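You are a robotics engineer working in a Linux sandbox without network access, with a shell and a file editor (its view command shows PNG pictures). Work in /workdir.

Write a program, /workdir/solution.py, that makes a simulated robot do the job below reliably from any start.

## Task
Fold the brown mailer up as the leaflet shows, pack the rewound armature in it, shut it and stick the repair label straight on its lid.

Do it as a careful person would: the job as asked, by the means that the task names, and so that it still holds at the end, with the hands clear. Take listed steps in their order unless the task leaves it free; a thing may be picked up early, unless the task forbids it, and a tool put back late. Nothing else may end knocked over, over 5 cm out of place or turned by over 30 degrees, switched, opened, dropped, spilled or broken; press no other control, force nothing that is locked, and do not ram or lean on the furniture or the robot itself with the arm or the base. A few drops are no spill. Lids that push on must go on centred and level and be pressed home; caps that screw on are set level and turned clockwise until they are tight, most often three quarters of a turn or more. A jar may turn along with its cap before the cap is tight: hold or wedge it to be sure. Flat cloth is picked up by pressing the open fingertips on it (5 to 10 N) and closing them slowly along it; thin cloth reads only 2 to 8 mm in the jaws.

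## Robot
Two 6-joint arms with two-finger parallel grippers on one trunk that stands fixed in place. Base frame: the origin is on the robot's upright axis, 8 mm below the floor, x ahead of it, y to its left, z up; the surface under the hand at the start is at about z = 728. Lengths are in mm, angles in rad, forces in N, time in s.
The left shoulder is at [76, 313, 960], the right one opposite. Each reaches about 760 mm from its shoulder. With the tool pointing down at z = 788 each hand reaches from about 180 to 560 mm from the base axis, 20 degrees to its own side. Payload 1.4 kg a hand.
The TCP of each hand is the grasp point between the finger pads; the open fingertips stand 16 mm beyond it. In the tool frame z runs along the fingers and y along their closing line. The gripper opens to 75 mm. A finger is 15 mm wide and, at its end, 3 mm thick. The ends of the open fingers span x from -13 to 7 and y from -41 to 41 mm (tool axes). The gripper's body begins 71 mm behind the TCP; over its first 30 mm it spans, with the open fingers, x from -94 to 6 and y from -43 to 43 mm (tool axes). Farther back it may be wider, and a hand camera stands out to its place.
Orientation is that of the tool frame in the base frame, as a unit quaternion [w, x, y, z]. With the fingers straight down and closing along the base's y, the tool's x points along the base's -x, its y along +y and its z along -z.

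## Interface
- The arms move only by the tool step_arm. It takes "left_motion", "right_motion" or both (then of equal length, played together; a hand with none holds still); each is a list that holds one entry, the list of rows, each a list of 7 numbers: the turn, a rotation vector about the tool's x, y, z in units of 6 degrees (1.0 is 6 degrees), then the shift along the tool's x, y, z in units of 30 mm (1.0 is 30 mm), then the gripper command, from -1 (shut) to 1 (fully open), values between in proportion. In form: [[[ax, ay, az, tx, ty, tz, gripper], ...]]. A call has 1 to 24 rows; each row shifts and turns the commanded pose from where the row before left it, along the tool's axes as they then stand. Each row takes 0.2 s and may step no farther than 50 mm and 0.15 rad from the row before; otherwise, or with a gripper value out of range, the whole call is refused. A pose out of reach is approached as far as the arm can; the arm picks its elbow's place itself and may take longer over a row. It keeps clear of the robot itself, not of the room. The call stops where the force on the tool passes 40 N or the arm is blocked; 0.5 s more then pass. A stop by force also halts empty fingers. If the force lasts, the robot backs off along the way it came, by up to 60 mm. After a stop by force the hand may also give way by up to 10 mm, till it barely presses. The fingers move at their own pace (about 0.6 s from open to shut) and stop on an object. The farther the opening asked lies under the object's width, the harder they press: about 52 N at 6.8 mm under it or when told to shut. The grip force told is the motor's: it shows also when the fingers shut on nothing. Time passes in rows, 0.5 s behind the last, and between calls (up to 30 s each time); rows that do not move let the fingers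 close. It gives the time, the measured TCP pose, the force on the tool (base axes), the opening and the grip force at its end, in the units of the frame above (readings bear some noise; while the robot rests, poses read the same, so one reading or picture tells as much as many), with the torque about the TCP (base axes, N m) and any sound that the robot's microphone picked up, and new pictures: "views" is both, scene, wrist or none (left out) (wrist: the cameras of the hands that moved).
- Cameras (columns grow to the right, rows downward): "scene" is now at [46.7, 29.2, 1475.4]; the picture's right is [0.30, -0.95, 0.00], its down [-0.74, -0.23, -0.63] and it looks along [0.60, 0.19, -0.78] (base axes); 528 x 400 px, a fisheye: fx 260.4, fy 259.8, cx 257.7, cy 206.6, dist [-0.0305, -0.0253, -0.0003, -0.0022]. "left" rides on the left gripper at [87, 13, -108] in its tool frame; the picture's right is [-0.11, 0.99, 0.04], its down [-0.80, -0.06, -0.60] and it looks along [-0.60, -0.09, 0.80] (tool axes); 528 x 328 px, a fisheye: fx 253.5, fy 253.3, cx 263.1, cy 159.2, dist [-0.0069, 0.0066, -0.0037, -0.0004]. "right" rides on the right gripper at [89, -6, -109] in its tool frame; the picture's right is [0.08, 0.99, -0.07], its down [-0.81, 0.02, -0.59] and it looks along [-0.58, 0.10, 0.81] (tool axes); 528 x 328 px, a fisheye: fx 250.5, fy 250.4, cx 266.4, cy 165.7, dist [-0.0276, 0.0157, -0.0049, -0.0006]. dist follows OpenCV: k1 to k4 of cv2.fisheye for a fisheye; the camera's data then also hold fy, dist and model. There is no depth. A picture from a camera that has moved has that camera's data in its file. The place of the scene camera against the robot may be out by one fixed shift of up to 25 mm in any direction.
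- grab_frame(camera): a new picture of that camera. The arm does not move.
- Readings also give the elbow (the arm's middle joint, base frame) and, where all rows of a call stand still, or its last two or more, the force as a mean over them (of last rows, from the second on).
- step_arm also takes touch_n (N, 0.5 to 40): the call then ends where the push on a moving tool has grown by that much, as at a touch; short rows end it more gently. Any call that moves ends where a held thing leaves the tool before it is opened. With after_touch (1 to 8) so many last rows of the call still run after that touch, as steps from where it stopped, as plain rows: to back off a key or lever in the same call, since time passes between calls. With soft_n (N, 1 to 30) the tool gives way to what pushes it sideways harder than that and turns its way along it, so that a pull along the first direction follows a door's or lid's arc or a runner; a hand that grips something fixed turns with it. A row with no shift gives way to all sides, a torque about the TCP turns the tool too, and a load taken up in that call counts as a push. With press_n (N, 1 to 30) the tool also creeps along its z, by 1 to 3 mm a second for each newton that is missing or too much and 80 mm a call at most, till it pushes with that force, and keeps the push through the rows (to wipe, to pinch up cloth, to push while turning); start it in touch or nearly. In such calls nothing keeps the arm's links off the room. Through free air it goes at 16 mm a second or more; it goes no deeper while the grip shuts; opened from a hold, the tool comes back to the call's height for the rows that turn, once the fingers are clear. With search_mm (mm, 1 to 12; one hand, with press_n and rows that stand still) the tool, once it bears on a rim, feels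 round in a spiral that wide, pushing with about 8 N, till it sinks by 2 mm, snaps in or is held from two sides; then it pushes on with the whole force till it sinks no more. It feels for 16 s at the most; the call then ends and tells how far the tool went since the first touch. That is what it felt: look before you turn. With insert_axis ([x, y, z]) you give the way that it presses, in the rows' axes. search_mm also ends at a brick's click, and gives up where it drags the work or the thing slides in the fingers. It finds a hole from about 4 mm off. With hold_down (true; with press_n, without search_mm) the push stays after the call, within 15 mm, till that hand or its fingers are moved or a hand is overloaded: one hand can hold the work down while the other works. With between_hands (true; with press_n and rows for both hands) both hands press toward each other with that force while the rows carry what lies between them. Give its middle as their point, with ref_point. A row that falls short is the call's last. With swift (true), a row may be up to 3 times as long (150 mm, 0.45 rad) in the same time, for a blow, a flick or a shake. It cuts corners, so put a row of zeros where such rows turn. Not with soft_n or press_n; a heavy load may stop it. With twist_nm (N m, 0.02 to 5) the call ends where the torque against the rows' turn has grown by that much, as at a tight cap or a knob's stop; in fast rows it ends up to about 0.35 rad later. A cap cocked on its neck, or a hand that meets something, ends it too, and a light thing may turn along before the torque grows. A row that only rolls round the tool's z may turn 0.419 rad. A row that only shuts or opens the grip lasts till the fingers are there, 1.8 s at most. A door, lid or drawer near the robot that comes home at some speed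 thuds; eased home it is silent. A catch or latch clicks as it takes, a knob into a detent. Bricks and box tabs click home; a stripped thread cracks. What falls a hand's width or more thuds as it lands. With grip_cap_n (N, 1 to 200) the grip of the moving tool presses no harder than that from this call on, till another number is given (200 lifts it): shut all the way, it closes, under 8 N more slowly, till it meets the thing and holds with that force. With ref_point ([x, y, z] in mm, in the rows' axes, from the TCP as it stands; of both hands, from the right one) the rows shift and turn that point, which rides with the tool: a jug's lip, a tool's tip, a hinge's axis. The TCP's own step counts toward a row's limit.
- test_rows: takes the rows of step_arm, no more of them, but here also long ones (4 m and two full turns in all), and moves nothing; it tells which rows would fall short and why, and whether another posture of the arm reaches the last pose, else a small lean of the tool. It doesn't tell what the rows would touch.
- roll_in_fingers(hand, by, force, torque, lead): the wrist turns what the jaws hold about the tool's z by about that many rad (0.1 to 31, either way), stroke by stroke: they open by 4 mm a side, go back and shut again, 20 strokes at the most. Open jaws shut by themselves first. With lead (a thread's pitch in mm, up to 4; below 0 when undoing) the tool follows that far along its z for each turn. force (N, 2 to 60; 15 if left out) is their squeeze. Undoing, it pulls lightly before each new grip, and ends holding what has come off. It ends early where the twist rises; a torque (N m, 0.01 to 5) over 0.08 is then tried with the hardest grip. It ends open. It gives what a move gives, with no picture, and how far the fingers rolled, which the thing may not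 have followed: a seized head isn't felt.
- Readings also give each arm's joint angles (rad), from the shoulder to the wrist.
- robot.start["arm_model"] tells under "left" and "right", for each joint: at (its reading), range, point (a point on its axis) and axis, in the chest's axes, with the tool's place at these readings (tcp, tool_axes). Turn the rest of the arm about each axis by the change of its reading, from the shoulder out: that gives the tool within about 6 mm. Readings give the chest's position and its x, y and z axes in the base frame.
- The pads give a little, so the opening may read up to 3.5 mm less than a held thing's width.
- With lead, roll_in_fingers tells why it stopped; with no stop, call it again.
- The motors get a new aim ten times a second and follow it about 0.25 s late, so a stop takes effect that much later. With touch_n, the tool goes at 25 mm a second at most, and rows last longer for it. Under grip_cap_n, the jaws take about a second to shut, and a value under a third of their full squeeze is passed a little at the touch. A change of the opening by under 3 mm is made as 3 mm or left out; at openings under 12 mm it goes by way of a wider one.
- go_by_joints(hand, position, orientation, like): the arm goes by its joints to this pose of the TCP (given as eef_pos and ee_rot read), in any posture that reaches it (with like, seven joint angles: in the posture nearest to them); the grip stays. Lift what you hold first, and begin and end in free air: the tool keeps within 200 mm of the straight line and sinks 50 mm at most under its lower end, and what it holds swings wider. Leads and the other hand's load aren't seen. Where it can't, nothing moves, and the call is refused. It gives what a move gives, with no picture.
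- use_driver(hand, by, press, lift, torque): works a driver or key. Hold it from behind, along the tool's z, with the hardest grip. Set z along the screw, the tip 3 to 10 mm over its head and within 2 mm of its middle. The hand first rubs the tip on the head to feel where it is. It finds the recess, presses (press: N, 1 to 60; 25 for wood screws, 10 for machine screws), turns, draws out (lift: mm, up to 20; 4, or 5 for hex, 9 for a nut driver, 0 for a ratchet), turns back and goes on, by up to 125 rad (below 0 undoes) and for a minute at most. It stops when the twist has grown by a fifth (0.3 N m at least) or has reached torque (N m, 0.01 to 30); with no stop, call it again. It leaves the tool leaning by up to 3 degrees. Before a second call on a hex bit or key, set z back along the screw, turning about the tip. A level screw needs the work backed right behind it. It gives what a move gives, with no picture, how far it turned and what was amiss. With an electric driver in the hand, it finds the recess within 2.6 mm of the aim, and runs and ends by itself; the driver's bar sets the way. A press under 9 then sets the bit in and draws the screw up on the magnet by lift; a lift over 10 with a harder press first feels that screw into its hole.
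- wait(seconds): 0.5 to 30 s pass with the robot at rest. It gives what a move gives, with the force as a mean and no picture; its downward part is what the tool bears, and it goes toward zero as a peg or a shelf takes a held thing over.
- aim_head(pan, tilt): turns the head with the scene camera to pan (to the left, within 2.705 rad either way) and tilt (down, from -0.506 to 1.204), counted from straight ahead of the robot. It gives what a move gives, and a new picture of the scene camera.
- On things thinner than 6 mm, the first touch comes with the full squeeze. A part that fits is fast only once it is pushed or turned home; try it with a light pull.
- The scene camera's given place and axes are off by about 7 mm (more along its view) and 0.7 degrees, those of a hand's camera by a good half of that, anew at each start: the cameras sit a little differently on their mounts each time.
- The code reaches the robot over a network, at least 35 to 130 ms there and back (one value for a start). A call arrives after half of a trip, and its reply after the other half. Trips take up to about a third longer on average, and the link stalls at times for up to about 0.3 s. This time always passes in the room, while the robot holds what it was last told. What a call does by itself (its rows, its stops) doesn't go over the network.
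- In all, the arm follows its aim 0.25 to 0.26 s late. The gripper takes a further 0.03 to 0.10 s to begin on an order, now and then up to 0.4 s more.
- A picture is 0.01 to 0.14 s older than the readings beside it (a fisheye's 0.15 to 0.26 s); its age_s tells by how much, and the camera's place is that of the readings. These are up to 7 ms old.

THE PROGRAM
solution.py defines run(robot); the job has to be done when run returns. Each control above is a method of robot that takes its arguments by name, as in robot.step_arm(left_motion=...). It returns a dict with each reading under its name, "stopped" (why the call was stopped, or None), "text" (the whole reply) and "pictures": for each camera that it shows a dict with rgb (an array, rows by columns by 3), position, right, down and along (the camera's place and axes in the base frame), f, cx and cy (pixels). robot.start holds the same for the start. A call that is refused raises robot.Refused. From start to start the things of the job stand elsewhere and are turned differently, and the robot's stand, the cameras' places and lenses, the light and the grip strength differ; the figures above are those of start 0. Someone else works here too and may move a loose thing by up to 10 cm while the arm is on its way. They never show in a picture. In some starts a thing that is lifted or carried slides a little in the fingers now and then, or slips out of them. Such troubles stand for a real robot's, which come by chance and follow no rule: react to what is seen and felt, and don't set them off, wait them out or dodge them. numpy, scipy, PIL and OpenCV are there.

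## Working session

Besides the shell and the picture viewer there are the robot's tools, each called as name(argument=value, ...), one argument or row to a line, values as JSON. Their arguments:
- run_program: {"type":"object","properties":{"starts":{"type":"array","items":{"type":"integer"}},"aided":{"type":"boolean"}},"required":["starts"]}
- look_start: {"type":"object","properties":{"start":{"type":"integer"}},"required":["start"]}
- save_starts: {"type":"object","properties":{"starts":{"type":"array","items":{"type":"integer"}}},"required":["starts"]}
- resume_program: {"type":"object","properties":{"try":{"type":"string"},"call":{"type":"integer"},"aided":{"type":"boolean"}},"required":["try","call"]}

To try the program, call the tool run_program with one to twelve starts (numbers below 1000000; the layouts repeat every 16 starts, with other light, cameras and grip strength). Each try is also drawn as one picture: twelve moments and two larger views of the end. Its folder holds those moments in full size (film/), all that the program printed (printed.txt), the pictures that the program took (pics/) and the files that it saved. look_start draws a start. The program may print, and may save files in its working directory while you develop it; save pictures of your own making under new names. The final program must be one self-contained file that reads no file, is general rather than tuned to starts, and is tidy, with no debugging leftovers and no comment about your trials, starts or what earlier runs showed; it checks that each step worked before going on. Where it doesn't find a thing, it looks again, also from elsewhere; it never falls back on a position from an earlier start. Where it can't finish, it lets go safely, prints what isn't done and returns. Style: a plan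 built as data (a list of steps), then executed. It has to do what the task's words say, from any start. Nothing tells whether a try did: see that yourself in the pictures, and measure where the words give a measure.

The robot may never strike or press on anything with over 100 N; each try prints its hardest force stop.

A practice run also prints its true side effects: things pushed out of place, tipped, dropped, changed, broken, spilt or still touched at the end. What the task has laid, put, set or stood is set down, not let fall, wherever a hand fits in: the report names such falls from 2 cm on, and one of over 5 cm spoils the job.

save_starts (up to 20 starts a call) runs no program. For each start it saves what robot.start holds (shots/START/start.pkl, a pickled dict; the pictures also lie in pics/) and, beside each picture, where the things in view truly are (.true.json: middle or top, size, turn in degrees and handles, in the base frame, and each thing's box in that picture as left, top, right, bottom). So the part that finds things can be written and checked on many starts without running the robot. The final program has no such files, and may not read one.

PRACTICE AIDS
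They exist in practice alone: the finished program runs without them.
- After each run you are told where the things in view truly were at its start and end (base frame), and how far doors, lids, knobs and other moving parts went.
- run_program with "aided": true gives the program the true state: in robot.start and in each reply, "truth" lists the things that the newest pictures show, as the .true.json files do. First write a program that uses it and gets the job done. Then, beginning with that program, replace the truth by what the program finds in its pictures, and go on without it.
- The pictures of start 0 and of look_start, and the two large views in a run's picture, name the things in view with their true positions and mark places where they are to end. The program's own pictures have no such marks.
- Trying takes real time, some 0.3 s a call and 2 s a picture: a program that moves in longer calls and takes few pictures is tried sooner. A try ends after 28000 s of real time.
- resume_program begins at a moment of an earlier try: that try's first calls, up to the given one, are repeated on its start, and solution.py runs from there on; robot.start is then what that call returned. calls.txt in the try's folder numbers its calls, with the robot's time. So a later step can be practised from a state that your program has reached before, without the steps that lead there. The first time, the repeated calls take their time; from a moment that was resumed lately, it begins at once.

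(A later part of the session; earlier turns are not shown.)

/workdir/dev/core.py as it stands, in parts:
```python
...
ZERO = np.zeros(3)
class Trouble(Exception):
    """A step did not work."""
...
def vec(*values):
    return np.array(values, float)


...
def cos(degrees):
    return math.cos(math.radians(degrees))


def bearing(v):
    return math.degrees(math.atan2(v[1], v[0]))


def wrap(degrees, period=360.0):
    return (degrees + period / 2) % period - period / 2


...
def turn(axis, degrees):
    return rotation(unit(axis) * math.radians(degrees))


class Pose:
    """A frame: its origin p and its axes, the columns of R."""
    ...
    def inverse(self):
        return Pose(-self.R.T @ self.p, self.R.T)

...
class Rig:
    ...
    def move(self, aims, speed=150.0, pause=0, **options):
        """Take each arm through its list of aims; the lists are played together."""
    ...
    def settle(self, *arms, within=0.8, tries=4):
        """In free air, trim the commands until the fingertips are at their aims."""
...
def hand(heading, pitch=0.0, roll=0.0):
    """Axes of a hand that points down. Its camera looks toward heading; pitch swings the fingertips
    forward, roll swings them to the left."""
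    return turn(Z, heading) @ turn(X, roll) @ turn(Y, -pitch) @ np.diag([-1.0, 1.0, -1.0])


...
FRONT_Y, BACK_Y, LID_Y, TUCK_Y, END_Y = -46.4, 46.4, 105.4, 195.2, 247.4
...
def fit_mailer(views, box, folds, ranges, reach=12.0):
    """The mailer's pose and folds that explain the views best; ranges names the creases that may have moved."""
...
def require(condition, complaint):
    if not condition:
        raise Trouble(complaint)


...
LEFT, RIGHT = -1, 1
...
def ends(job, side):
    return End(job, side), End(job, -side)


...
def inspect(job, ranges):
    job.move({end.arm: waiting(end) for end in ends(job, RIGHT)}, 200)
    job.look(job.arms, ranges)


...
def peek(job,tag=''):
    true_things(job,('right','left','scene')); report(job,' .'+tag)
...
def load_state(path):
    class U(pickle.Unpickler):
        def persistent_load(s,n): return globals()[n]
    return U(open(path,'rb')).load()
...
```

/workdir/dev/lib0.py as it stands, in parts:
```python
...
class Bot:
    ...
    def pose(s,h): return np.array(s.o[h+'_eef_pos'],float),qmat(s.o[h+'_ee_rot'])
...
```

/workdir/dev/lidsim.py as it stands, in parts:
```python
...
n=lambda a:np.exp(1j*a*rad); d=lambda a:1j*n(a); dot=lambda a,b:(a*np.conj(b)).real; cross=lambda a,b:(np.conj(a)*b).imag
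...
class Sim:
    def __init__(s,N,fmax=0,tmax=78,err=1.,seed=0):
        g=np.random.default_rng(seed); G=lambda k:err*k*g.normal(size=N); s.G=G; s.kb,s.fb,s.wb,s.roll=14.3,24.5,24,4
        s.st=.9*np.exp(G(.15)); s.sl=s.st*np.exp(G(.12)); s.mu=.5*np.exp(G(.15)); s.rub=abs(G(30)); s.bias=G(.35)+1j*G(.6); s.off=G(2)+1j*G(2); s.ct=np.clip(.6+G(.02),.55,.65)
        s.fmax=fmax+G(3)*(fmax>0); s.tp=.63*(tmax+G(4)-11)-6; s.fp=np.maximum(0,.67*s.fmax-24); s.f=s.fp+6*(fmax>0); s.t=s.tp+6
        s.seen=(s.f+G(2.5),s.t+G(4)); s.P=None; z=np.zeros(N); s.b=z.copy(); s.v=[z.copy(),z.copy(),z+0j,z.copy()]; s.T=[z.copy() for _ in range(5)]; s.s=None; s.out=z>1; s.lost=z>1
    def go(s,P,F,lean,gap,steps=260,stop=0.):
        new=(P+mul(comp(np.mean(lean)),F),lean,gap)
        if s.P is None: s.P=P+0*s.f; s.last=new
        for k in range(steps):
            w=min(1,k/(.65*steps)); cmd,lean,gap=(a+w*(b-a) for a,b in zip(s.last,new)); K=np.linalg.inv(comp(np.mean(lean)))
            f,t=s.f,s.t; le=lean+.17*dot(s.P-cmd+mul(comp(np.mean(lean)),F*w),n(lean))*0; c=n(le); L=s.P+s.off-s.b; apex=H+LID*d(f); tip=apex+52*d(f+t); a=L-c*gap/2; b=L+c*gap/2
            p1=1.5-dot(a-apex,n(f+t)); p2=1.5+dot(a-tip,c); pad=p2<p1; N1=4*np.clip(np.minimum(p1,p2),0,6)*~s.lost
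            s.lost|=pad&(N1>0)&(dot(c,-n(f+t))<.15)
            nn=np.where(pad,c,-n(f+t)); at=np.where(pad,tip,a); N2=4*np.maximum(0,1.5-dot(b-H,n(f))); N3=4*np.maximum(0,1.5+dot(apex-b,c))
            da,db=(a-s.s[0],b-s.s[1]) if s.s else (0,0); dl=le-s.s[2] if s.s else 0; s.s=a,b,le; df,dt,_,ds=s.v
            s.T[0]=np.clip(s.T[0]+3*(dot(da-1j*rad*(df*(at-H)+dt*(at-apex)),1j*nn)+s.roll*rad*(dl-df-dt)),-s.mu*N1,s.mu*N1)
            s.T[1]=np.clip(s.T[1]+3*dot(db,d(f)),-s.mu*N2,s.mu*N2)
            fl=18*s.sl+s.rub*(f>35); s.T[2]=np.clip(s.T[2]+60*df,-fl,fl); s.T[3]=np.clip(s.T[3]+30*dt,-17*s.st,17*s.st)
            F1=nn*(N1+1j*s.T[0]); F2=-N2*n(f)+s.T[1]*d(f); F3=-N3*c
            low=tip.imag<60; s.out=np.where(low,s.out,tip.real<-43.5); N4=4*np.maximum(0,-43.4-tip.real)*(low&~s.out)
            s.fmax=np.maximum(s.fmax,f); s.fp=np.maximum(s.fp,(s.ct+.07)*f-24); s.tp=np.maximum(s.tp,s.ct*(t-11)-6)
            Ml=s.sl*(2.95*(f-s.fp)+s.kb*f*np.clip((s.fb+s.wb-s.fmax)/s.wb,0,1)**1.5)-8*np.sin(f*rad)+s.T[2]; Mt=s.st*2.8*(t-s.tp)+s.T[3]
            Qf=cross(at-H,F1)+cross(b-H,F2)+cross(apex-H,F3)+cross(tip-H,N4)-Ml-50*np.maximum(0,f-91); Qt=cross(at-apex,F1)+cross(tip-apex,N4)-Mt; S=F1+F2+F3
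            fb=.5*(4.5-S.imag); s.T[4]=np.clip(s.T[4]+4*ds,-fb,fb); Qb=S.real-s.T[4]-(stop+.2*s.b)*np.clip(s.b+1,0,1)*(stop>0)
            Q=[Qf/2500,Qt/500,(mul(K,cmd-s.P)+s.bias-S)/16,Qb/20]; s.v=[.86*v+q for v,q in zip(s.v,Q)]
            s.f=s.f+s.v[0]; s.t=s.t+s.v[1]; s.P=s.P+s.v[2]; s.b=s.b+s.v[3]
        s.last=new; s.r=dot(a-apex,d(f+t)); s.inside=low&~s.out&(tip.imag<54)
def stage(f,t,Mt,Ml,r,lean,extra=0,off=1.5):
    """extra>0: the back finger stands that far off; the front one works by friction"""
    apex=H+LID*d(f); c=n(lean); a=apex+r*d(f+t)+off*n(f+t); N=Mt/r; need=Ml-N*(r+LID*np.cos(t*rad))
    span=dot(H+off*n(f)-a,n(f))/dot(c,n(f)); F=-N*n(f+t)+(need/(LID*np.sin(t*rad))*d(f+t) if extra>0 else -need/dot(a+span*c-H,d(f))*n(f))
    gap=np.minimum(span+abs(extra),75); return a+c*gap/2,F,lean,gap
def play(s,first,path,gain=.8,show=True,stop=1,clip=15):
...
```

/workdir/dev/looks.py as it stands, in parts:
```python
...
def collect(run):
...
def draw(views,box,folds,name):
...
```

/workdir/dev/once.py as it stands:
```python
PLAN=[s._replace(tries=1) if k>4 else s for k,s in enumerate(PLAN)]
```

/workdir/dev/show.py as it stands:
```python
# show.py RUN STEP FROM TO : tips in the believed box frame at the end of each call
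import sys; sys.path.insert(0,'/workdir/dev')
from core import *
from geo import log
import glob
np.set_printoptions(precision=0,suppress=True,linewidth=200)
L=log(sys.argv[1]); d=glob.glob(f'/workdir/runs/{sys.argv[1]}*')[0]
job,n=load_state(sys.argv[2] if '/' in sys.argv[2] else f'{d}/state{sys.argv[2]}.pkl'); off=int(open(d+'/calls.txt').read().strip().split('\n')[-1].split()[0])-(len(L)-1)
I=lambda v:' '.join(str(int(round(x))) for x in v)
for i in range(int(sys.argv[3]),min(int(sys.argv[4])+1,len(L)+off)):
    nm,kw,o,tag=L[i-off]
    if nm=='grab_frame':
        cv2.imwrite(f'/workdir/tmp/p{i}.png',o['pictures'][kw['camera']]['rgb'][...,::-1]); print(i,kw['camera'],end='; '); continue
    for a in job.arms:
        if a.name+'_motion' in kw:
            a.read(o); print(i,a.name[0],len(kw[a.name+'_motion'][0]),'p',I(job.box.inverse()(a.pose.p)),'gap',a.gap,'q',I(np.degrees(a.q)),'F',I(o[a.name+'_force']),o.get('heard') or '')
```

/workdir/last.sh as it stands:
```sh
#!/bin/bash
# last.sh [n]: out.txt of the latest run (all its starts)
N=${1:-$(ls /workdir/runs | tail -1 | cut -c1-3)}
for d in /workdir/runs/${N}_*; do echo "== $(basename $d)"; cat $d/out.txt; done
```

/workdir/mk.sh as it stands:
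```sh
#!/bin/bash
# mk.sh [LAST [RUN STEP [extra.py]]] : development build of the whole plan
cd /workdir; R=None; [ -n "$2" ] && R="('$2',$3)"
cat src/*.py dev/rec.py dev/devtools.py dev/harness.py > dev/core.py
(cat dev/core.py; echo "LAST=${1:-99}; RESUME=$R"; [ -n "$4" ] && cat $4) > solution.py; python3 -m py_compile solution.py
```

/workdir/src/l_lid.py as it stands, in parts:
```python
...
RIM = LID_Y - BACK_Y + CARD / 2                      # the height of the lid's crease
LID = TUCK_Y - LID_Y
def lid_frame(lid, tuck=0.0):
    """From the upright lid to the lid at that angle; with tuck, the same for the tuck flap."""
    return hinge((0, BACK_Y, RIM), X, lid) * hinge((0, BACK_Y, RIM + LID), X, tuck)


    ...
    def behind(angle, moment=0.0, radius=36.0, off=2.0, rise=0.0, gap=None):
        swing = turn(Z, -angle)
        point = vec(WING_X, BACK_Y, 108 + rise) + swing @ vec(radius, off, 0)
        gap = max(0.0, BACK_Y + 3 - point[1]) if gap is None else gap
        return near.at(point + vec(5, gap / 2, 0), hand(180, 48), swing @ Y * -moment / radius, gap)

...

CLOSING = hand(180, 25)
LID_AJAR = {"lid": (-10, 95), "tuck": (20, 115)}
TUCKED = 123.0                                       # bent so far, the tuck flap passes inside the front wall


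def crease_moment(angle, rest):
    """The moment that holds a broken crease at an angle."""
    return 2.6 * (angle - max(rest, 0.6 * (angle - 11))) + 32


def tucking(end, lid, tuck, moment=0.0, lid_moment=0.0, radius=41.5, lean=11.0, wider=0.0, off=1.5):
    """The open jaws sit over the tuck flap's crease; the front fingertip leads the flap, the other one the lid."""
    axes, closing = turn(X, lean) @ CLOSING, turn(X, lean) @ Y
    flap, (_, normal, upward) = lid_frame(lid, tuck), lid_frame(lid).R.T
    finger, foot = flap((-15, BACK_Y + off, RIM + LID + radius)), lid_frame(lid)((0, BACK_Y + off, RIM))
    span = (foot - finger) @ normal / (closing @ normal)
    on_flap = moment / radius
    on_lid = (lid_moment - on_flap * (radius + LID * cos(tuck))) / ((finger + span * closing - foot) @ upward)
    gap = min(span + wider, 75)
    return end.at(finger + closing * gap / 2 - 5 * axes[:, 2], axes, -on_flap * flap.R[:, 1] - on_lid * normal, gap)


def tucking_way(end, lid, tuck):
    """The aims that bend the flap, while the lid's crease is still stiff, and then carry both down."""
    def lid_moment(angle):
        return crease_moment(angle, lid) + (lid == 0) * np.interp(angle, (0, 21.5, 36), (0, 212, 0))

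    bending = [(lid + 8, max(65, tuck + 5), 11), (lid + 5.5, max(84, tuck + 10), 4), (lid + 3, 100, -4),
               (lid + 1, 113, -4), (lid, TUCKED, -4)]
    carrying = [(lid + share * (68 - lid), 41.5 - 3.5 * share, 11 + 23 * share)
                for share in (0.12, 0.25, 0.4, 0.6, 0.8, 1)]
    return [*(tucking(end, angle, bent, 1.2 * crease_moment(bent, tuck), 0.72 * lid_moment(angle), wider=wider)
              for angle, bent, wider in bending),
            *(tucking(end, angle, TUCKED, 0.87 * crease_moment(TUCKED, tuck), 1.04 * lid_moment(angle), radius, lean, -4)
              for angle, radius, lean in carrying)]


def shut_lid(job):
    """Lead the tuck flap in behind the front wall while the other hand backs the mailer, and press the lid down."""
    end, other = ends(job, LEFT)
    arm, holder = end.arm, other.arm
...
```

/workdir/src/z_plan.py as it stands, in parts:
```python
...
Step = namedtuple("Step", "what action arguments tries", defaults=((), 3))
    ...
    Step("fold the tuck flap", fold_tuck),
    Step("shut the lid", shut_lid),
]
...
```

```bash
cd /workdir && cat > tmp/e.py <<'EOF'
import sys; sys.path.insert(0,'dev'); from ed import *
span('l_lid.py','CLOSING = hand(180, 25)',None,'''CLOSING = hand(180, 25)
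LID_AJAR = {"lid": (-10, 95), "tuck": (20, 115)}
TUCKED = 124.0                                       # bent so far, the tuck flap passes inside the front wall
BEHIND = [(190, 80, 80), (120, 75, 42), (48, 70, 40), (48, 55, 40)]


def crease_moment(angle, rest):
    """The moment that holds a broken crease at an angle."""
    return 2.6 * (angle - max(rest, 0.6 * (angle - 11))) + 32


class Tucker:
    """The left hand's open jaws sit over the tuck flap's crease: the front fingertip leads the flap, the other one
    the lid. The right hand backs the mailer."""

    def __init__(self, job):
        self.job, (self.end, other) = job, ends(job, LEFT)
        self.arm, self.holder = self.end.arm, other.arm
        self.behind = [other.at(point, hand(90, 0, 50), gap=0) for point in BEHIND]
        self.lag = ZERO

    def aim(self, lid, tuck, moment=0.0, lid_moment=0.0, wider=-5.0, radius=41.0, lean=12.0, off=1.5):
        axes, closing = turn(X, lean) @ CLOSING, turn(X, lean) @ Y
        flap, (_, normal, upward) = lid_frame(lid, tuck), lid_frame(lid).R.T
        finger, foot = flap((-15, BACK_Y + off, RIM + LID + radius)), lid_frame(lid)((0, BACK_Y + off, RIM))
        span = (foot - finger) @ normal / (closing @ normal)
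        on_flap = moment / radius
        on_lid = (lid_moment - on_flap * (radius + LID * cos(tuck))) / ((finger + span * closing - foot) @ upward)
        gap = min(span + wider, 75)
        return self.end.at(finger + closing * gap / 2 - 5 * axes[:, 2], axes,
                           -on_flap * flap.R[:, 1] - on_lid * normal, gap)

    def begin(self, lid, tuck):
        job, at = self.job, self.end.at
        job.move({self.arm: [at((150, -30, 200), CLOSING), at((50, 10, 215), CLOSING, gap=50),
                             self.aim(lid, tuck, wider=26, off=15)], self.holder: self.behind})
        job.settle(self.arm, self.holder, within=1.2)
        job.move({self.arm: self.aim(lid, tuck, wider=26)}, 60)

    def follow(self, aim):
        """Go to an aim, making up for the last lag; gives by how many degrees the lid fell short."""
        job, backward = self.job, self.job.box.R @ Y
        job.move({self.arm: aim._replace(pose=Pose(self.lag) * aim.pose),
                  self.holder: self.behind[-1]._replace(force=-max(0, aim.force @ backward) * backward)}, 70)
        self.lag = np.clip(self.lag + 0.8 * (aim.pose.p - self.arm.pose.p), -15, 15)
        wanted, reached = (job.box.inverse()(pose.p)[1:] - (BACK_Y, RIM) for pose in (aim.pose, self.arm.pose))
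        peek(job, f"{(reached - wanted).round()}")  # DEV
        return wrap(bearing(wanted) - bearing(reached))

    def leave(self, aims=None):
        aims = aims or [self.aim(30, 110, wider=8), self.aim(25, 85, wider=20), self.aim(22, 70, wider=26, off=25)]
        self.job.move({self.arm: aims}, 100)
        self.job.move({self.arm: self.end.at((150, -30, 190), CLOSING), self.holder: self.behind[2::-1]})


def bend_tuck(job):
    """Bend the tuck flap right over while the lid's crease is still stiff; then break that crease."""
    inspect(job, LID_AJAR)
    rest, tucker = job.folds["tuck"], Tucker(job)
    tucker.begin(0, rest)
    for lid, tuck, lid_moment, wider in ((8, max(65, rest + 5), 95, 11), (5.5, max(84, rest + 10), 72, 4),
                                         (3, 100, 50, -4), (1, 114, 32, -4), (0, 127, 23, -4)):
        tucker.follow(tucker.aim(lid, tuck, 1.2 * crease_moment(tuck, rest), lid_moment, wider))
    for lid, lid_moment in ((8, 140), (17, 260), (25, 340), (28, 380), (30, 420), (32, 460)):
        if lid - tucker.follow(tucker.aim(lid, 127, 160, lid_moment, -4, lean=12 + lid / 3)) > 32:
            break
    tucker.leave()
    job.folds.update(lid=20, tuck=75)


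def shut_lid(job):
    """Lead the tuck flap in behind the front wall, and press the lid down."""
    inspect(job, LID_AJAR)
    ajar, rest, tucker = job.folds["lid"], job.folds["tuck"], Tucker(job)
    tucker.begin(ajar, rest)
    for ahead, tuck, wider in ((8, rest + 5, 10), (5, rest + 10, 3), (3, 100, -5), (1, 113, -5), (0, TUCKED, -5)):
        tucker.follow(tucker.aim(ajar + ahead, tuck, 1.2 * crease_moment(tuck, rest), 24 + 2 * ahead, wider))
    extra = 0.0
    for share in (0.12, 0.25, 0.4, 0.6, 0.8, 1, 1, 1):
        lid = ajar + share * (68 - ajar)
        short = tucker.follow(tucker.aim(lid, TUCKED, 0.85 * crease_moment(TUCKED, rest),
                                         1.1 * crease_moment(lid, ajar) + extra, -5, 40.5 - 2.5 * share, 12 + 22 * share))
        extra = max(0.0, extra + 4 * short)
        if lid - short > 63:
            break
    else:
        tucker.leave()
        raise Trouble("the lid did not come down")
    at = tucker.end.at
    job.move({tucker.arm: [at(lid_frame(lid)((-10, BACK_Y + 4, RIM + LID - 32)) - 28 * Y, CLOSING, -down * Z, 56)
                           for lid, down in ((72, 4), (80, 5), (90, 9))], tucker.holder: tucker.behind[-1]}, 60)
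    job.robot.wait(seconds=10)
    peek(job, "pressed")  # DEV
    tucker.leave([at((-10, -40, z), CLOSING) for z in (66, 150)])
    job.folds.update(lid=90, tuck=90)
    inspect(job, LID_AJAR)
    require(job.folds["lid"] > 85, "the lid did not stay shut")


''')
sub('z_plan.py','''    Step("shut the lid"''','''    Step("bend the tuck flap over", bend_tuck),
    Step("shut the lid"''')
EOF
python3 tmp/e.py && ./mk.sh 99 090_start16 16 dev/once.py
```

```text
(no output)
```

resume_program(
  try="090_start16",
  call=402,
  aided=true,
)

```text
start 16: the program ran to its end; ended at 719 s after 109 calls; force stops 0; side effects: none; picture: runs/097_start16/film.png
truly, at the start (base frame, mm): brown mailer middle [391.0, 82.0, 729.0], turned 83.0 degrees; rewound armature middle [510.0, 301.0, 746.0], turned -170.0 degrees; brown mailer inside top [387.0, 83.0, 731.0], turned 83.0 degrees; repair label middle [393.0, -305.0, 803.0], turned -73.0 degrees; brown mailer left back ear middle [302.0, -22.0, 729.0], turned to 0.0 degrees (shut 90.0, open 0.0); brown mailer left lid wing middle [228.0, -6.0, 729.0], turned to 0.0 degrees (shut 90.0, open 0.0); brown mailer left wall top middle [370.0, -77.0, 729.0], turned to -0.0 degrees (shut 90.0, open 0.0); brown mailer left inner wall middle [366.0, -109.0, 729.0], turned to -0.0 degrees (shut 90.0, open 0.0); brown mailer left outer wall middle [374.0, -44.0, 729.0], turned to -0.0 degrees (shut 90.0, open 0.0); brown mailer back wall middle [315.0, 92.0, 729.0], turned to -0.0 degrees (shut 90.0, open 0.0); brown mailer lid middle [241.0, 102.0, 729.0], turned to -0.0 degrees (shut 90.0, open 0.0); brown mailer left front ear middle [450.0, -41.0, 729.0], turned to -0.0 degrees (shut 90.0,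 open 0.0); brown mailer tuck flap middle [171.0, 111.0, 729.0], turned to -0.0 degrees (shut 90.0, open 0.0); label feeder middle [441.0, -290.0, 765.0], turned -73.0 degrees; brown mailer front wall middle [466.0, 73.0, 729.0], turned to -0.0 degrees (shut 90.0, open 0.0); brown mailer right lid wing middle [256.0, 209.0, 729.0], turned to 0.0 degrees (shut 90.0, open 0.0)
truly, at the end (base frame, mm): brown mailer middle [404.0, 123.0, 729.0], turned -87.0 degrees; rewound armature middle [406.0, 119.0, 749.0], turned 93.0 degrees; brown mailer inside top [408.0, 123.0, 731.0], turned -87.0 degrees; repair label middle [393.0, -305.0, 803.0], turned -73.0 degrees; brown mailer left lid wing middle [427.0, 212.0, 833.0], turned to 88.9 degrees (shut 90.0, open 0.0); brown mailer left wall top middle [399.0, 218.0, 788.0], turned to 94.3 degrees (shut 90.0, open 0.0); label feeder middle [441.0, -290.0, 765.0], turned -73.0 degrees; brown mailer left outer wall middle [399.0, 222.0, 759.0], turned to 89.5 degrees (shut 90.0, open 0.0); brown mailer left inner wall middle [400.0, 215.0, 759.0], turned to 85.0 degrees (shut 90.0, open 0.0); brown mailer tuck flap middle [431.0, 125.0, 892.0], turned to 58.2 degrees (shut 90.0, open 0.0); brown mailer lid middle [452.0, 126.0, 833.0], turned to -0.1 degrees (shut 90.0, open 0.0); brown mailer front wall middle [357.0, 121.0, 759.0], turned to 89.5 degrees (shut 90.0, open 0.0); brown mailer back wall middle [451.0, 126.0, 759.0], turned to 89.2 degrees (shut 90.0, open 0.0); brown mailer right lid wing middle [435.0, 38.0, 833.0], turned to 91.8 degrees (shut 90.0, open 0.0); brown mailer right wall top middle [409.0, 28.0, 788.0], turned to 94.6 degrees (shut 90.0, open 0.0); brown mailer right inner wall middle [408.0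, 32.0, 759.0], turned to 84.7 degrees (shut 90.0, open 0.0)
truly, parts that move: brown mailer left back ear turns from 90 (shut) to 0 (open) degrees: 0 at the start, 0 to 89.4 on the way, 89.4 at the end; brown mailer left lid wing turns from 90 (shut) to 0 (open) degrees: 0 at the start, 0 to 89 on the way, 88.9 at the end; brown mailer left wall top turns from 90 (shut) to 0 (open) degrees: -0 at the start, -0 to 94.3 on the way, 94.3 at the end; brown mailer left inner wall turns from 90 (shut) to 0 (open) degrees: -0 at the start, -0 to 85 on the way, 85 at the end; brown mailer left outer wall turns from 90 (shut) to 0 (open) degrees: -0 at the start, -0 to 89.6 on the way, 89.5 at the end; brown mailer back wall turns from 90 (shut) to 0 (open) degrees: -0 at the start, -0 to 91.3 on the way, 89.2 at the end; brown mailer lid turns from 90 (shut) to 0 (open) degrees: -0 at the start, -7.5 to 32.1 on the way, -0.1 at the end; brown mailer left front ear turns from 90 (shut) to 0 (open) degrees: -0 at the start, -0 to 89.4 on the way, 89.4 at the end
```

```bash
cd /workdir && ./last.sh
```

```text
== 097_start16
 look err 1,0,2 B=90 F=90 Li=85(90) Lw=89 Lo=90 Lt=94(90) Ri=85(90) Rw=92(100) Ro=90 Rt=95(90) tuck=44(41) |  .[3. -0.] lid=10 tuck=58 |  .[1. 0.] tuck=76 |  .[-2. -1.] tuck=96 |  .[-2. -2.] Lbe=89 lid=8 Rfe=89 tuck=115 |  .[-2. 1.] tuck=128 |  .[-3. -2.] lid=12 tuck=131 |  .[2. 2.] err 1,-3,1 |  .[-1. 1.] err 1,-3,1 lid=24 |  .[-5. -2.] err 1,-3,1 Lfe=89 lid=31 tuck=128 |  .[-4. -2.] err 1,-3,1 | #452 16:bend_tuck (405, 124, -85) err 1,-3,1 lid=14 tuck=74 | 
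 look err -3,0,1 |  .[4. 0.] err -3,-1,1 lid=20 tuck=79 |  .[2. -1.] err -3,-1,-0 tuck=83 |  .[10. 12.] err -3,-1,-0 lid=10 tuck=96 |  .[22. 18.] err -3,-1,-0 lid=0 tuck=112 |  .[27. 21.] err -2,-1,-1 lid=-6 tuck=120 |  .[35. 25.] err -2,-1,-1 tuck=126 |  .[34. 27.] err -2,-1,-1 |  .[-18. -18.] err -2,-1,-1 lid=4 Rbe=89 tuck=82 |  .[-23. -22.] err -2,-1,-1 tuck=75 |  .pressed err -2,-1,-1 lid=0 |  look tuck=58 | shut the lid: the lid did not stay shut
#511 17:shut_lid (404, 123, -87) | 
cpu 12.2 | 
```

```bash
cd /workdir && python3 dev/force.py 097 runs/097_start16/state17.pkl 457 497 l lid tuck | cut -c1-150; python3 dev/show.py 097 17 457 497 | grep -o "[0-9]* [lr] [0-9]* p.*" | head -24
```

```text
457 l [ 18.  14. 177.] 73.3 F [-0.6 -0.1  1.1] C [5.9 7.3 3.9] T [-0.  -0.4 -0.2  0.   0.1  0. ] lid=13.7 tuck=73.7
458 l [ 17.  14. 178.] 73.3 F [-0.9 -0.2  1.3] C [5.9 7.3 3.9] T [ 0.2 -0.2 -0.7  0.1  0.1  0. ] lid=19.6 tuck=79.1
459 l [ 16.  15. 179.] 73.3 F [-0.8 -0.6  1.3] C [5.9 7.2 3.9] T [ 0.1  0.3 -1.4  0.1  0.1  0. ] lid=19.6 tuck=79.1
460 l [ 17.   9. 164.] 64.6 F [-0.7 -0.7  1.5] C [5.9 7.3 3.8] T [-0.1 -0.1 -0.9  0.1  0.   0.1] lid=19.6 tuck=79.1
461 l [ 17.  -5. 150.] 51.3 F [-0.6 -0.7  0.4] C [5.9 7.3 3.8] T [ 0.1  0.3 -0.4  0.2  0.   0. ] lid=19.6 tuck=79.1
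465 l [ 17.  -7. 149.] 44.5 F [-0.5 -0.5  0.5] C [5.9 7.3 3.7] T [ 0.1 -0.1 -0.   0.1  0.   0. ] lid=17.9 tuck=82.7
469 l [ 15.   5. 148.] 37.2 F [ 2.   2.4 -7.8] C [6.  7.1 4.1] T [-0.1  3.2  0.7  0.  -0.   0. ] lid=10.3 tuck=95.7
473 l [ 18.  23. 147.] 34.6 F [  3.6   2.2 -11.4] C [6.1 6.8 4.7] T [ 0.5  4.7  1.6  0.4 -0.4  0.1] lid=0.1 tuck=111.9
477 l [ 20.  33. 146.] 31.5 F [  4.5   3.4 -14.1] C [6.1 6.7 5.1] T [ 0.7  5.5  2.7  0.5 -0.4  0.1] lid=-6.5 tuck=120.3
481 l [ 21.  35. 145.] 31.9 F [ 3.5 -0.4 -9.8] C [6.2 6.3 5.5] T [ 1.5  3.8  3.   1.  -0.7  0.3] lid=-7.5 tuck=125.6
485 l [ 23.  28. 141.] 31.9 F [  3.6  -1.8 -11. ] C [6.2 5.9 5.8] T [ 1.5  4.4  3.8  1.5 -0.9  0.4] lid=-5.6 tuck=127.1
489 l [ 15. -29.  88.] 31.5 F [-0.5 -3.6 -2.5] C [6.4 6.8 4. ] T [-0.4  1.7  0.9  1.  -0.4  0.2] lid=3.6 tuck=81.7
493 l [  4. -40.  72.] 31.5 F [-0.5 -0.7  1.6] C [6.5 7.  3.5] T [-0.1 -0.4 -0.1  0.1  0.  -0. ] lid=3.6 tuck=74.7
497 l [ -3. -64.  43.] 56.2 F [-0.5 -0.3  0.5] C [5.9 8.5 1.8] T [-0.1  0.5 -0.8  0.1  0.   0. ] lid=0.3
457 l 21 p 18 14 177 gap 73.3 q 26 14 104 38 74 -57 F 2 -1 2 
457 r 21 p 55 51 36 gap 0.0 q 29 66 65 22 47 37 F 8 4 -3 
458 l 1 p 17 14 178 gap 73.3 q 26 14 104 38 74 -57 F 0 0 0 
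458 r 1 p 53 51 40 gap 0.0 q 29 66 66 21 48 37 F 12 5 -4 
459 l 1 p 16 15 179 gap 73.3 q 26 14 104 38 75 -57 F 3 0 0 
459 r 1 p 53 52 41 gap 0.0 q 29 66 66 21 48 37 F -3 0 -1 
460 l 2 p 17 9 164 gap 64.6 q 27 14 108 34 75 -56 F 3 -1 1 
461 l 2 p 17 -5 150 gap 51.3 q 28 12 114 29 76 -55 F 5 -1 2 
461 r 2 p 51 50 42 gap 0.0 q 29 66 66 22 47 37 F 2 1 0 
465 l 1 p 17 -7 149 gap 44.5 q 28 12 115 29 76 -55 F 1 -1 0 
465 r 1 p 51 49 41 gap 0.0 q 29 66 66 22 47 37 F -1 -2 -2 
469 l 2 p 15 5 148 gap 37.2 q 28 12 115 26 77 -55 F -5 2 6 
469 r 2 p 51 49 41 gap 0.0 q 29 66 66 21 47 37 F -2 -1 0 
473 l 2 p 18 23 147 gap 34.6 q 28 12 117 19 80 -55 F -2 2 11 
473 r 2 p 51 49 41 gap 0.0 q 29 66 66 22 48 37 F 0 0 0 
477 l 1 p 20 33 146 gap 31.5 q 27 13 117 16 80 -55 F -4 4 13 
477 r 1 p 52 52 41 gap 0.0 q 29 66 66 21 48 37 F 4 -1 -1 
481 l 1 p 21 35 145 gap 31.9 q 28 12 122 10 83 -55 F 2 2 12 
481 r 1 p 52 53 42 gap 0.0 q 29 66 66 21 48 37 F 3 0 0 
485 l 1 p 23 28 141 gap 31.9 q 30 10 126 4 85 -55 F 1 3 12 
485 r 1 p 53 53 42 gap 0.0 q 29 66 66 22 48 37 F -7 -4 1 
489 l 1 p 15 -29 88 gap 31.5 q 33 12 134 2 83 -53 F 1 0 2 
489 r 1 p 53 53 42 gap 0.0 q 29 66 66 22 48 37 F -1 -2 -1 
493 l 2 p 4 -40 72 gap 31.5 q 33 13 137 2 84 -53 F 0 0 0 
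```

```bash
cd /workdir && cat dev/looks.py src/e_track.py
```

```text
# collects the looks (scene+hands) of aided runs with the truth, for offline tests of the fit
import sys; sys.path.insert(0,'/workdir/dev')
from core import *
from geo import log
import glob
def collect(run):
    L=log(run); d=glob.glob(f'/workdir/runs/{run}*')[0]; out=[]; T={}
    st=sorted((int(re.findall(r'state(\d+)',p)[0]),p) for p in glob.glob(d+'/state*.pkl'))
    if st[-1][0]<5: return out
    job,_=load_state(st[-1][1]); off=int(open(d+'/calls.txt').read().strip().split('\n')[-1].split()[0])-(len(L)-1)
    n5=load_state(d+'/state5.pkl')[1] if st[0][0]<=5 else 0
    for i,(nm,kw,o,tag) in enumerate(L):
        T.update({t['name']:t for t in o.get('truth') or []})
        if nm in('step_arm','go_by_joints'):
            for a in job.arms: a.read(o)
        if i+off>n5 and nm=='grab_frame' and not tag and kw['camera']=='right' and L[i-1][1].get('camera')=='left':
            views=[]
            for (_,k,oo,_),a in zip(L[i-2:i+1],(None,*job.arms)):
                v=View(oo['pictures'][k['camera']]); v.pose=mounted(a.pose,a.reading.inverse()*v.told,a.errors['camera']) if a else job.head*v.told; views.append(v)
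            m=T['brown mailer']; b=job.dev*flat_pose(*(vec(*m['centre'])-1.5*Z),m['yaw'])
            out.append((f'{run}:{i+off}',views,flat_pose(*b.p[:2],job.level,b.yaw),{FOLDNAME[n[13:]]:t['now'] for n,t in T.items() if 'now' in t}))
    return out
def draw(views,box,folds,name):
    rows=[]
    for v in views:
        c=CloseUp(v,box((0,10,45))); r,cc=np.mgrid[-HALF:HALF,-HALF:HALF]
        im=np.uint8(v.sample(v.project(c.pose(np.dstack([cc,r,np.full(r.shape,c.focus)])))))[...,::-1].copy()
        ev=cv2.cvtColor(np.uint8(127+c.evidence*100),cv2.COLOR_GRAY2BGR)
        for p,cs in zip(panel_poses(folds).values(),CORNERS): cv2.polylines(ev,[np.int32(c.project((box*p)(cs[::2])))],True,(0,0,255),1)
        rows.append(np.vstack([im[90:430,20:500],ev[90:430,20:500]]))
    cv2.imwrite(name,np.hstack(rows))
# ---------------------------------------------------------------- following the mailer while it is folded

NAMES = list(PANELS)
CORNERS = [np.array([(x, y, z) for x, y in panel.outline for z in (0, CARD)]) for panel in PANELS.values()]
EDGE_POINTS, EDGE_NORMALS, EDGE_FREE = (np.concatenate(part) for part in zip(*MARKS.values()))
EDGE_OWNERS = np.concatenate([np.full(len(points), k) for k, (points, _, _) in enumerate(MARKS.values())])
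HALF = 260                                           # half the side of the maps below, at 1 mm a cell


def panel_map():
    cells = np.full((2 * HALF, 2 * HALF), 255, np.uint8)
    for k, panel in enumerate(PANELS.values()):
        cv2.fillPoly(cells, [np.int32(np.round(panel.outline)) + HALF], k)
    return cells


PANEL_MAP = panel_map()


class CloseUp:
    """A view redrawn without the lens's bend, centred on a point, with 1 mm to a pixel at that point."""

    def __init__(self, view, point, stuff=card):
        along = unit(point - view.pose.p)
        right = unit(np.cross(view.pose.R[:, 1], along))
        self.pose = Pose(view.pose.p, np.c_[right, np.cross(along, right), along])
        self.focus = max(150.0, norm(point - view.pose.p))
        self.weight = min(1.0, 300 / self.focus)
        rows, columns = np.mgrid[-HALF:HALF, -HALF:HALF]
        pixels = view.project(self.pose(np.dstack([columns, rows, np.full(rows.shape, self.focus)])))
        self.evidence = view.sample(pixels, stuff(view))
        for corners in view.fingers:
            hidden = cv2.convexHull(np.int32(np.clip(self.project(corners), -9999, 9999)))
            cv2.fillConvexPoly(self.evidence, hidden, 0)
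        self.inner = np.float32(ndimage.minimum_filter(self.evidence, 7) > 0)
        self.shade = view.sample(pixels, np.log(view.smooth[..., :2].sum(axis=2) + 30))

    def project(self, points):
        local = (points - self.pose.p) @ self.pose.R
        return HALF + self.focus * local[..., :2] / np.maximum(local[..., 2:], 10)

    def outline_score(self, slabs):
        """How much more card than background the slabs cover."""
        mask = np.zeros(self.evidence.shape, np.uint8)
        for corners in slabs:
            cv2.fillConvexPoly(mask, cv2.convexHull(np.int32(16 * self.project(corners))), 1, shift=4)
        return cv2.mean(self.evidence, mask)[0] * cv2.countNonZero(mask)

    def edge_score(self, origins, axes):
        """How well the panels' visible edges lie on changes of shade within the card."""
        R, eye = axes[EDGE_OWNERS], self.pose.p
        points = origins[EDGE_OWNERS] + np.einsum("nij,nj->ni", R, EDGE_POINTS)
        outward, face = np.einsum("nij,nj->ni", R, EDGE_NORMALS), R[:, :, 2]
        rays = points - eye
        corner = -np.sign((rays * outward).sum(axis=1) * (rays * face).sum(axis=1))
        points = points + (CARD / 2 * corner * EDGE_FREE)[:, None] * face
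        eyes, flat_rays = np.einsum("kij,ki->kj", axes, eye - origins)[:, None], (points - eye) @ axes
        share = (CARD / 2 - eyes[..., 2]) / (flat_rays[..., 2] + 1e-9)
        x, y = (np.clip(eyes[..., k] + share * flat_rays[..., k] + HALF + 0.5, 0, 2 * HALF - 1).astype(int)
                for k in (0, 1))
        seen = ~((PANEL_MAP[y, x] == np.arange(len(axes))[:, None]) & (share > 0) & (share < 0.98)).any(axis=0)
        pixels = self.project(points[seen])
        tangents = self.project(points[seen] + np.cross(outward[seen], face[seen])) - pixels
        lengths = np.linalg.norm(tangents, axis=1) + 1e-6
        across = 1.2 * np.c_[-tangents[:, 1], tangents[:, 0]] / lengths[:, None]
        sides = np.float32([pixels + across, pixels - across])
        shade, inner = (cv2.remap(image, sides, None, cv2.INTER_LINEAR) for image in (self.shade, self.inner))
        step = (np.tanh(abs(shade[0] - shade[1]) / 0.15) - 0.25) * inner.min(axis=0)
        return float(step @ np.minimum(lengths, 1.0))


def climb(score, best, low, high, steps):
    """The values between low and high that score best: by sweeps, then by a cloud of trials that shrinks."""
    for k in 2 * list(range(len(best))):
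        trials = np.tile(best, (int((high[k] - low[k]) / steps[k]) + 2, 1))
        trials[1:, k] = np.linspace(low[k], high[k], len(trials) - 1)
        best = max(trials, key=score)
    dice, spread = np.random.default_rng(0), np.diag((0.6 * steps) ** 2)
    for _ in range(12):
        trials = dice.multivariate_normal(best, spread, 24)
        elite = np.array(sorted(trials, key=score)[-5:])
        spread = 0.6 * spread + 0.4 * (elite - best).T @ (elite - best) / len(elite)
        best = elite.mean(axis=0)
    return best


def likeness(close_ups, box, folds):
    poses = [box * pose for pose in panel_poses(folds).values()]
    slabs = [pose(corners) for pose, corners in zip(poses, CORNERS)]
    origins, axes = np.array([pose.p for pose in poses]), np.array([pose.R for pose in poses])
    return sum(view.weight * (view.outline_score(slabs) + 10 * view.edge_score(origins, axes)) for view in close_ups)


def fit_mailer(views, box, folds, ranges, reach=12.0):
    """The mailer's pose and folds that explain the views best; ranges names the creases that may have moved."""
    close_ups = [CloseUp(view, box((0, 10, 45))) for view in views]

    def unpack(x):
        return flat_pose(x[-3], x[-2], box.p[2], x[-1]), {**folds, **dict(zip(ranges, x))}

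    place, slack = vec(*box.p[:2], box.yaw), vec(reach, reach, 3 + reach / 4)
    low, high = np.array([*ranges.values(), *zip(place - slack, place + slack)]).T
    guess = np.clip(vec(*(folds.get(name, 0) for name in ranges), *place), low, high)
    steps = vec(*[3] * len(ranges), *np.maximum(slack / 12, (3, 3, 1.5)))
    return unpack(climb(lambda x: likeness(close_ups, *unpack(x)), guess, low, high, steps))
```

```bash
cd /workdir && cat > tmp/t.py <<'EOF'
import sys; sys.path.insert(0,'dev'); from looks import *
job,_=load_state('runs/097_start16/state17.pkl')
C=collect('097')
for nm,views,b,f in C:
    for lab,base,rg in (('belief',job.folds,LID_AJAR),('true',{**job.folds,**f},LID_AJAR),('wings',job.folds,{**LID_AJAR,('wing',1):(70,115),('wing',-1):(70,115)})):
        box,fo=fit_mailer(views,b,base,rg); e=b.inverse()*box
        print(nm,lab,e.p[:2],round(e.yaw,1),{str(k):(round(fo[k]),round(f[k])) for k in rg})
print({k:round(v) for k,v in job.folds.items()})
nm,views,b,f=C[1]; draw(views,b,{**job.folds,**f},'tmp/a.png')
EOF
python3 tmp/t.py
```

```text
097:406 belief [0.4 0.1] -1.7 {'lid': (3, 2), 'tuck': (42, 44)}
097:406 true [-0.2  0. ] -1.6 {'lid': (3, 2), 'tuck': (43, 44)}
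097:406 wings [ 0.1 -0.2] -1.7 {'lid': (3, 2), 'tuck': (42, 44), "('wing', 1)": (94, 92), "('wing', -1)": (88, 89)}
097:456 belief [ 1.3 -0. ] -0.8 {'lid': (16, 14), 'tuck': (71, 74)}
097:456 true [0.7 0.3] -0.8 {'lid': (14, 14), 'tuck': (73, 74)}
097:456 wings [ 1.1 -0. ] -0.9 {'lid': (16, 14), 'tuck': (72, 74), "('wing', 1)": (92, 92), "('wing', -1)": (86, 89)}
097:507 belief [0.1 0.1] -0.8 {'lid': (0, 0), 'tuck': (59, 58)}
097:507 true [-0.3  0.2] -1.0 {'lid': (1, 0), 'tuck': (57, 58)}
097:507 wings [0.  0.2] -1.0 {'lid': (0, 0), 'tuck': (58, 58), "('wing', 1)": (93, 92), "('wing', -1)": (88, 89)}
{'front': 90, 'back': 90, ('front ear', -1): 90, ('back ear', -1): 90, ('front ear', 1): 90, ('back ear', 1): 90, ('outer', 1): 90, ('top', 1): 90, ('inner', 1): 90, ('outer', -1): 89, ('top', -1): 90, ('inner', -1): 90, 'lid': 20, ('wing', -1): 89, ('wing', 1): 100, 'tuck': 75}
```

```bash
cd /workdir && cat > tmp/e.py <<'EOF'
import sys; sys.path.insert(0,'dev'); from ed import *
f='dev/lidsim.py'
sub(f,"N3=4*np.maximum(0,1.5+dot(apex-b,c))\n","""N3=4*np.maximum(0,1.5+dot(apex-b,c))
            below=dot(apex-b,1j*c)>0; s.lost|=below&~s.below&(N3>4); s.below=below; N2*=below*~s.lost; N3*=below*~s.lost
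""")
sub(f,"s.lost=z>1","s.lost=z>1; s.below=z>1")
sub(f,"s.seen=(s.f+G(2.5),s.t+G(4))","e=G(2.5); s.seen=(s.f+e,s.t-e+G(2.5))")
sub(f,"(tip.imag<54)","(tip.imag<54)&~s.lost")
EOF
python3 tmp/e.py; cat > dev/lidopt4.py <<'EOF'
import sys; sys.path.insert(0,'/workdir/dev')
from lidsim import *
M=lambda a,rest:2.6*(a-np.maximum(rest,.6*(a-11)))+32
def second(p,N,err,seed,show=False,case=None):
    r0,r,fa,fb,t,dg,kt,kl,kc,kt2,l0,fe,r2,la,e0,e1,e2=p; path=[]
    case=np.arange(N)%4 if case is None else np.full(N,case)
    s=Sim(N,vec(44,52,64,88)[case],vec(124,132,140,135)[case],err=err,seed=seed); f0,t0=s.seen
    L=lambda tt:np.clip(f0+tt-90-la,-20,l0)
    for w,tt,e in ((0,t0+5,e0),(.3,t0+14,e1),(.6,np.maximum(101,t0+22),e2),(.8,(100+t)/2+1,0),(1,t,0)):
        f=f0+fa+w*(fb-fa); P,F,l,g=stage(f,tt,kt*M(tt,t0),kl*M(f,f0),r,L(tt),-abs(e)); path.append((P-n(l)*dg/2,F,l,g-dg))
    for w in (.12,.25,.4,.6,.8,1):
        f=f0+fb+w*(fe-f0-fb); P,F,l,g=stage(f,t,kt2*M(t,t0),kc*M(f,f0),r+w*(r2-r),l0+w*(34-l0),0); path.append((P-n(l)*dg/2,F,l,g-dg))
    play(s,lambda f,t,o:stage(f0,t,0,0,r0,L(t0),26,o),path,show=show); return s.inside&(s.tp<82)
def first(p,N,err,seed,show=False,case=None):
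    r0,r,fa,fb,dg,kt,kl,l0,la,e0,e1,e2,e3=p; path=[]; t=127
    s=Sim(N,np.zeros(N),78,err=err,seed=seed); f0,t0=s.seen; L=lambda tt:np.clip(tt-90-la,-12,l0)
    for w,tt,e in ((0,65,e0),(.3,84,e1),(.6,100,e2),(.8,114,e3),(1,t,0)):
        f=fa+w*(fb-fa); P,F,l,g=stage(f,tt,kt*M(tt,t0),kl*(32+12.5*f),r,L(tt),-abs(e)); path.append((P-n(l)*dg/2,F,l,g-dg))
    for f,m in ((8,140),(17,260),(25,340)):
        P,F,l,g=stage(f,t,160,m,r,l0+f/3,0); path.append((P-n(l)*dg/2,F,l,g-dg))
    play(s,lambda f,t,o:stage(0,t,0,0,r0,L(t0),26,o),path,show=show); ok=~s.lost&(s.t>115)&(s.tp<74)&(s.f>20)
    if show: print('first',ok.mean(),s.lost.mean())
    return ok
if __name__=='__main__':
    if sys.argv[1]=='2': tr,names=second,'r0 r fa fb t dg kt kl kc kt2 l0 fe r2 la e0 e1 e2'; m=vec(41,41,3,0,124,5,1.2,.72,1.07,.85,12,68,38,12,18,12,4); sd=vec(2,3,3,3,3,2,.15,.3,.2,.15,5,2,3,6,5,4,3)
    else: tr,names=first,'r0 r fa fb dg kt kl l0 la e0 e1 e2 e3'; m=vec(41,41,5,0,4,1.2,.72,10,12,20,15,6,2); sd=vec(2,3,3,3,2,.15,.3,5,8,5,4,3,2)
    g=np.random.default_rng(1); N=3000
    for it in range(24):
        Pm=m+sd*g.normal(size=(N,len(m))); ok=tr(Pm.T,N,1.4,it)
        m=m+2.5*(Pm[ok].mean(0)-Pm.mean(0)); sd=Pm[ok].std(0)*.96
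    print(dict(zip(names.split(),m.round(2).tolist())))
    for c in ((0,2,3) if tr is second else (0,)): tr(m,400,1,99,True,c)
EOF
(python3 dev/lidopt4.py 1 > tmp/o1 & python3 dev/lidopt4.py 2 > tmp/o2; wait; cat tmp/o1 tmp/o2)
```

```text
Traceback (most recent call last):
Traceback (most recent call last):
  File "/workdir/dev/lidopt4.py", line 29, in <module>
    Pm=m+sd*g.normal(size=(N,len(m))); ok=tr(Pm.T,N,1.4,it)
                                          ~~^^^^^^^^^^^^^^^
  File "/workdir/dev/lidopt4.py", line 10, in second
    f=f0+fa+w*(fb-fa); P,F,l,g=stage(f,tt,kt*M(tt,t0),kl*M(f,f0),r,L(tt),-abs(e)); path.append((P-n(l)*dg/2,F,l,g-dg))
                               ~~~~~^^^^^^^^^^^^^^^^^^^^^^^^^^^^^^^^^^^^^^^^^^^^^
  File "/workdir/dev/lidsim.py", line 39, in stage
    span=dot(H+off*n(f)-a,n(f))/dot(c,n(f)); F=-N*n(f+t)+(need/(LID*np.sin(t*rad))*d(f+t) if extra>0 else -need/dot(a+span*c-H,d(f))*n(f))
                                                                                             ^^^^^^^
ValueError: The truth value of an array with more than one element is ambiguous. Use a.any() or a.all()
  File "/workdir/dev/lidopt4.py", line 29, in <module>
    Pm=m+sd*g.normal(size=(N,len(m))); ok=tr(Pm.T,N,1.4,it)
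                                          ~~^^^^^^^^^^^^^^^
  File "/workdir/dev/lidopt4.py", line 18, in first
    f=fa+w*(fb-fa); P,F,l,g=stage(f,tt,kt*M(tt,t0),kl*(32+12.5*f),r,L(tt),-abs(e)); path.append((P-n(l)*dg/2,F,l,g-dg))
                            ~~~~~^^^^^^^^^^^^^^^^^^^^^^^^^^^^^^^^^^^^^^^^^^^^^^^^^
  File "/workdir/dev/lidsim.py", line 39, in stage
    span=dot(H+off*n(f)-a,n(f))/dot(c,n(f)); F=-N*n(f+t)+(need/(LID*np.sin(t*rad))*d(f+t) if extra>0 else -need/dot(a+span*c-H,d(f))*n(f))
                                                                                             ^^^^^^^
ValueError: The truth value of an array with more than one element is ambiguous. Use a.any() or a.all()
```

```bash
cd /workdir && sed -i 's/F=-N\*n(f+t)+(need\/(LID\*np.sin(t\*rad))\*d(f+t) if extra>0 else -need/F=-N*n(f+t)+(-need/' dev/lidsim.py && (python3 dev/lidopt4.py 1 > tmp/o1 & python3 dev/lidopt4.py 2 > tmp/o2; wait; cat tmp/o1 tmp/o2)
```

```text
{'r0': 41.23, 'r': 42.35, 'fa': 6.46, 'fb': 0.33, 'dg': 0.46, 'kt': 1.04, 'kl': 0.95, 'l0': 15.85, 'la': 11.34, 'e0': 20.1, 'e1': 14.96, 'e2': 5.72, 'e3': 1.73}
6-10/54-63r30-41 6-11/70-81r28-39 6-11/86-99r28-39 4-10/102-115r29-39 3-8/118-132r31-41 8-14/118-131r37-42 17-22/118-131r39-44 23-32/116-130r38-45 slide -0-0 ok 0.00
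first 0.9725 0.0
{'r0': 40.02, 'r': 40.67, 'fa': 3.24, 'fb': -0.52, 't': 124.74, 'dg': 5.4, 'kt': 1.19, 'kl': 0.73, 'kc': 1.11, 'kt2': 0.84, 'l0': 11.95, 'fe': 68.27, 'r2': 38.17, 'la': 12.55, 'e0': 17.66, 'e1': 11.7, 'e2': 4.42}
6-18/70-87r33-51 6-18/74-95r33-48 7-19/89-109r33-42 8-21/99-119r32-38 9-23/110-129r31-37 13-30/108-128r31-39 18-36/108-128r31-38 25-44/109-128r31-38 33-59/105-129r28-42 35-73/100-129r25-41 34-87/92-125r21-40 slide -0-1 ok 0.97
24-32/81-94r31-49 24-32/87-103r31-48 24-32/96-111r30-42 24-34/104-120r30-38 24-35/116-129r30-37 30-42/114-128r30-37 36-47/114-128r30-37 43-54/114-128r30-36 53-63/114-128r29-36 62-74/112-128r27-35 71-84/108-127r24-34 slide 0-1 ok 0.99
39-47/78-93r31-49 39-47/85-101r30-48 39-48/96-110r30-44 39-49/104-120r29-40 40-53/112-129r28-39 44-59/111-128r27-37 49-62/112-128r27-37 54-65/112-129r27-37 59-69/112-129r27-37 65-74/112-129r27-36 70-79/112-129r27-36 slide -0-1 ok 1.00
```

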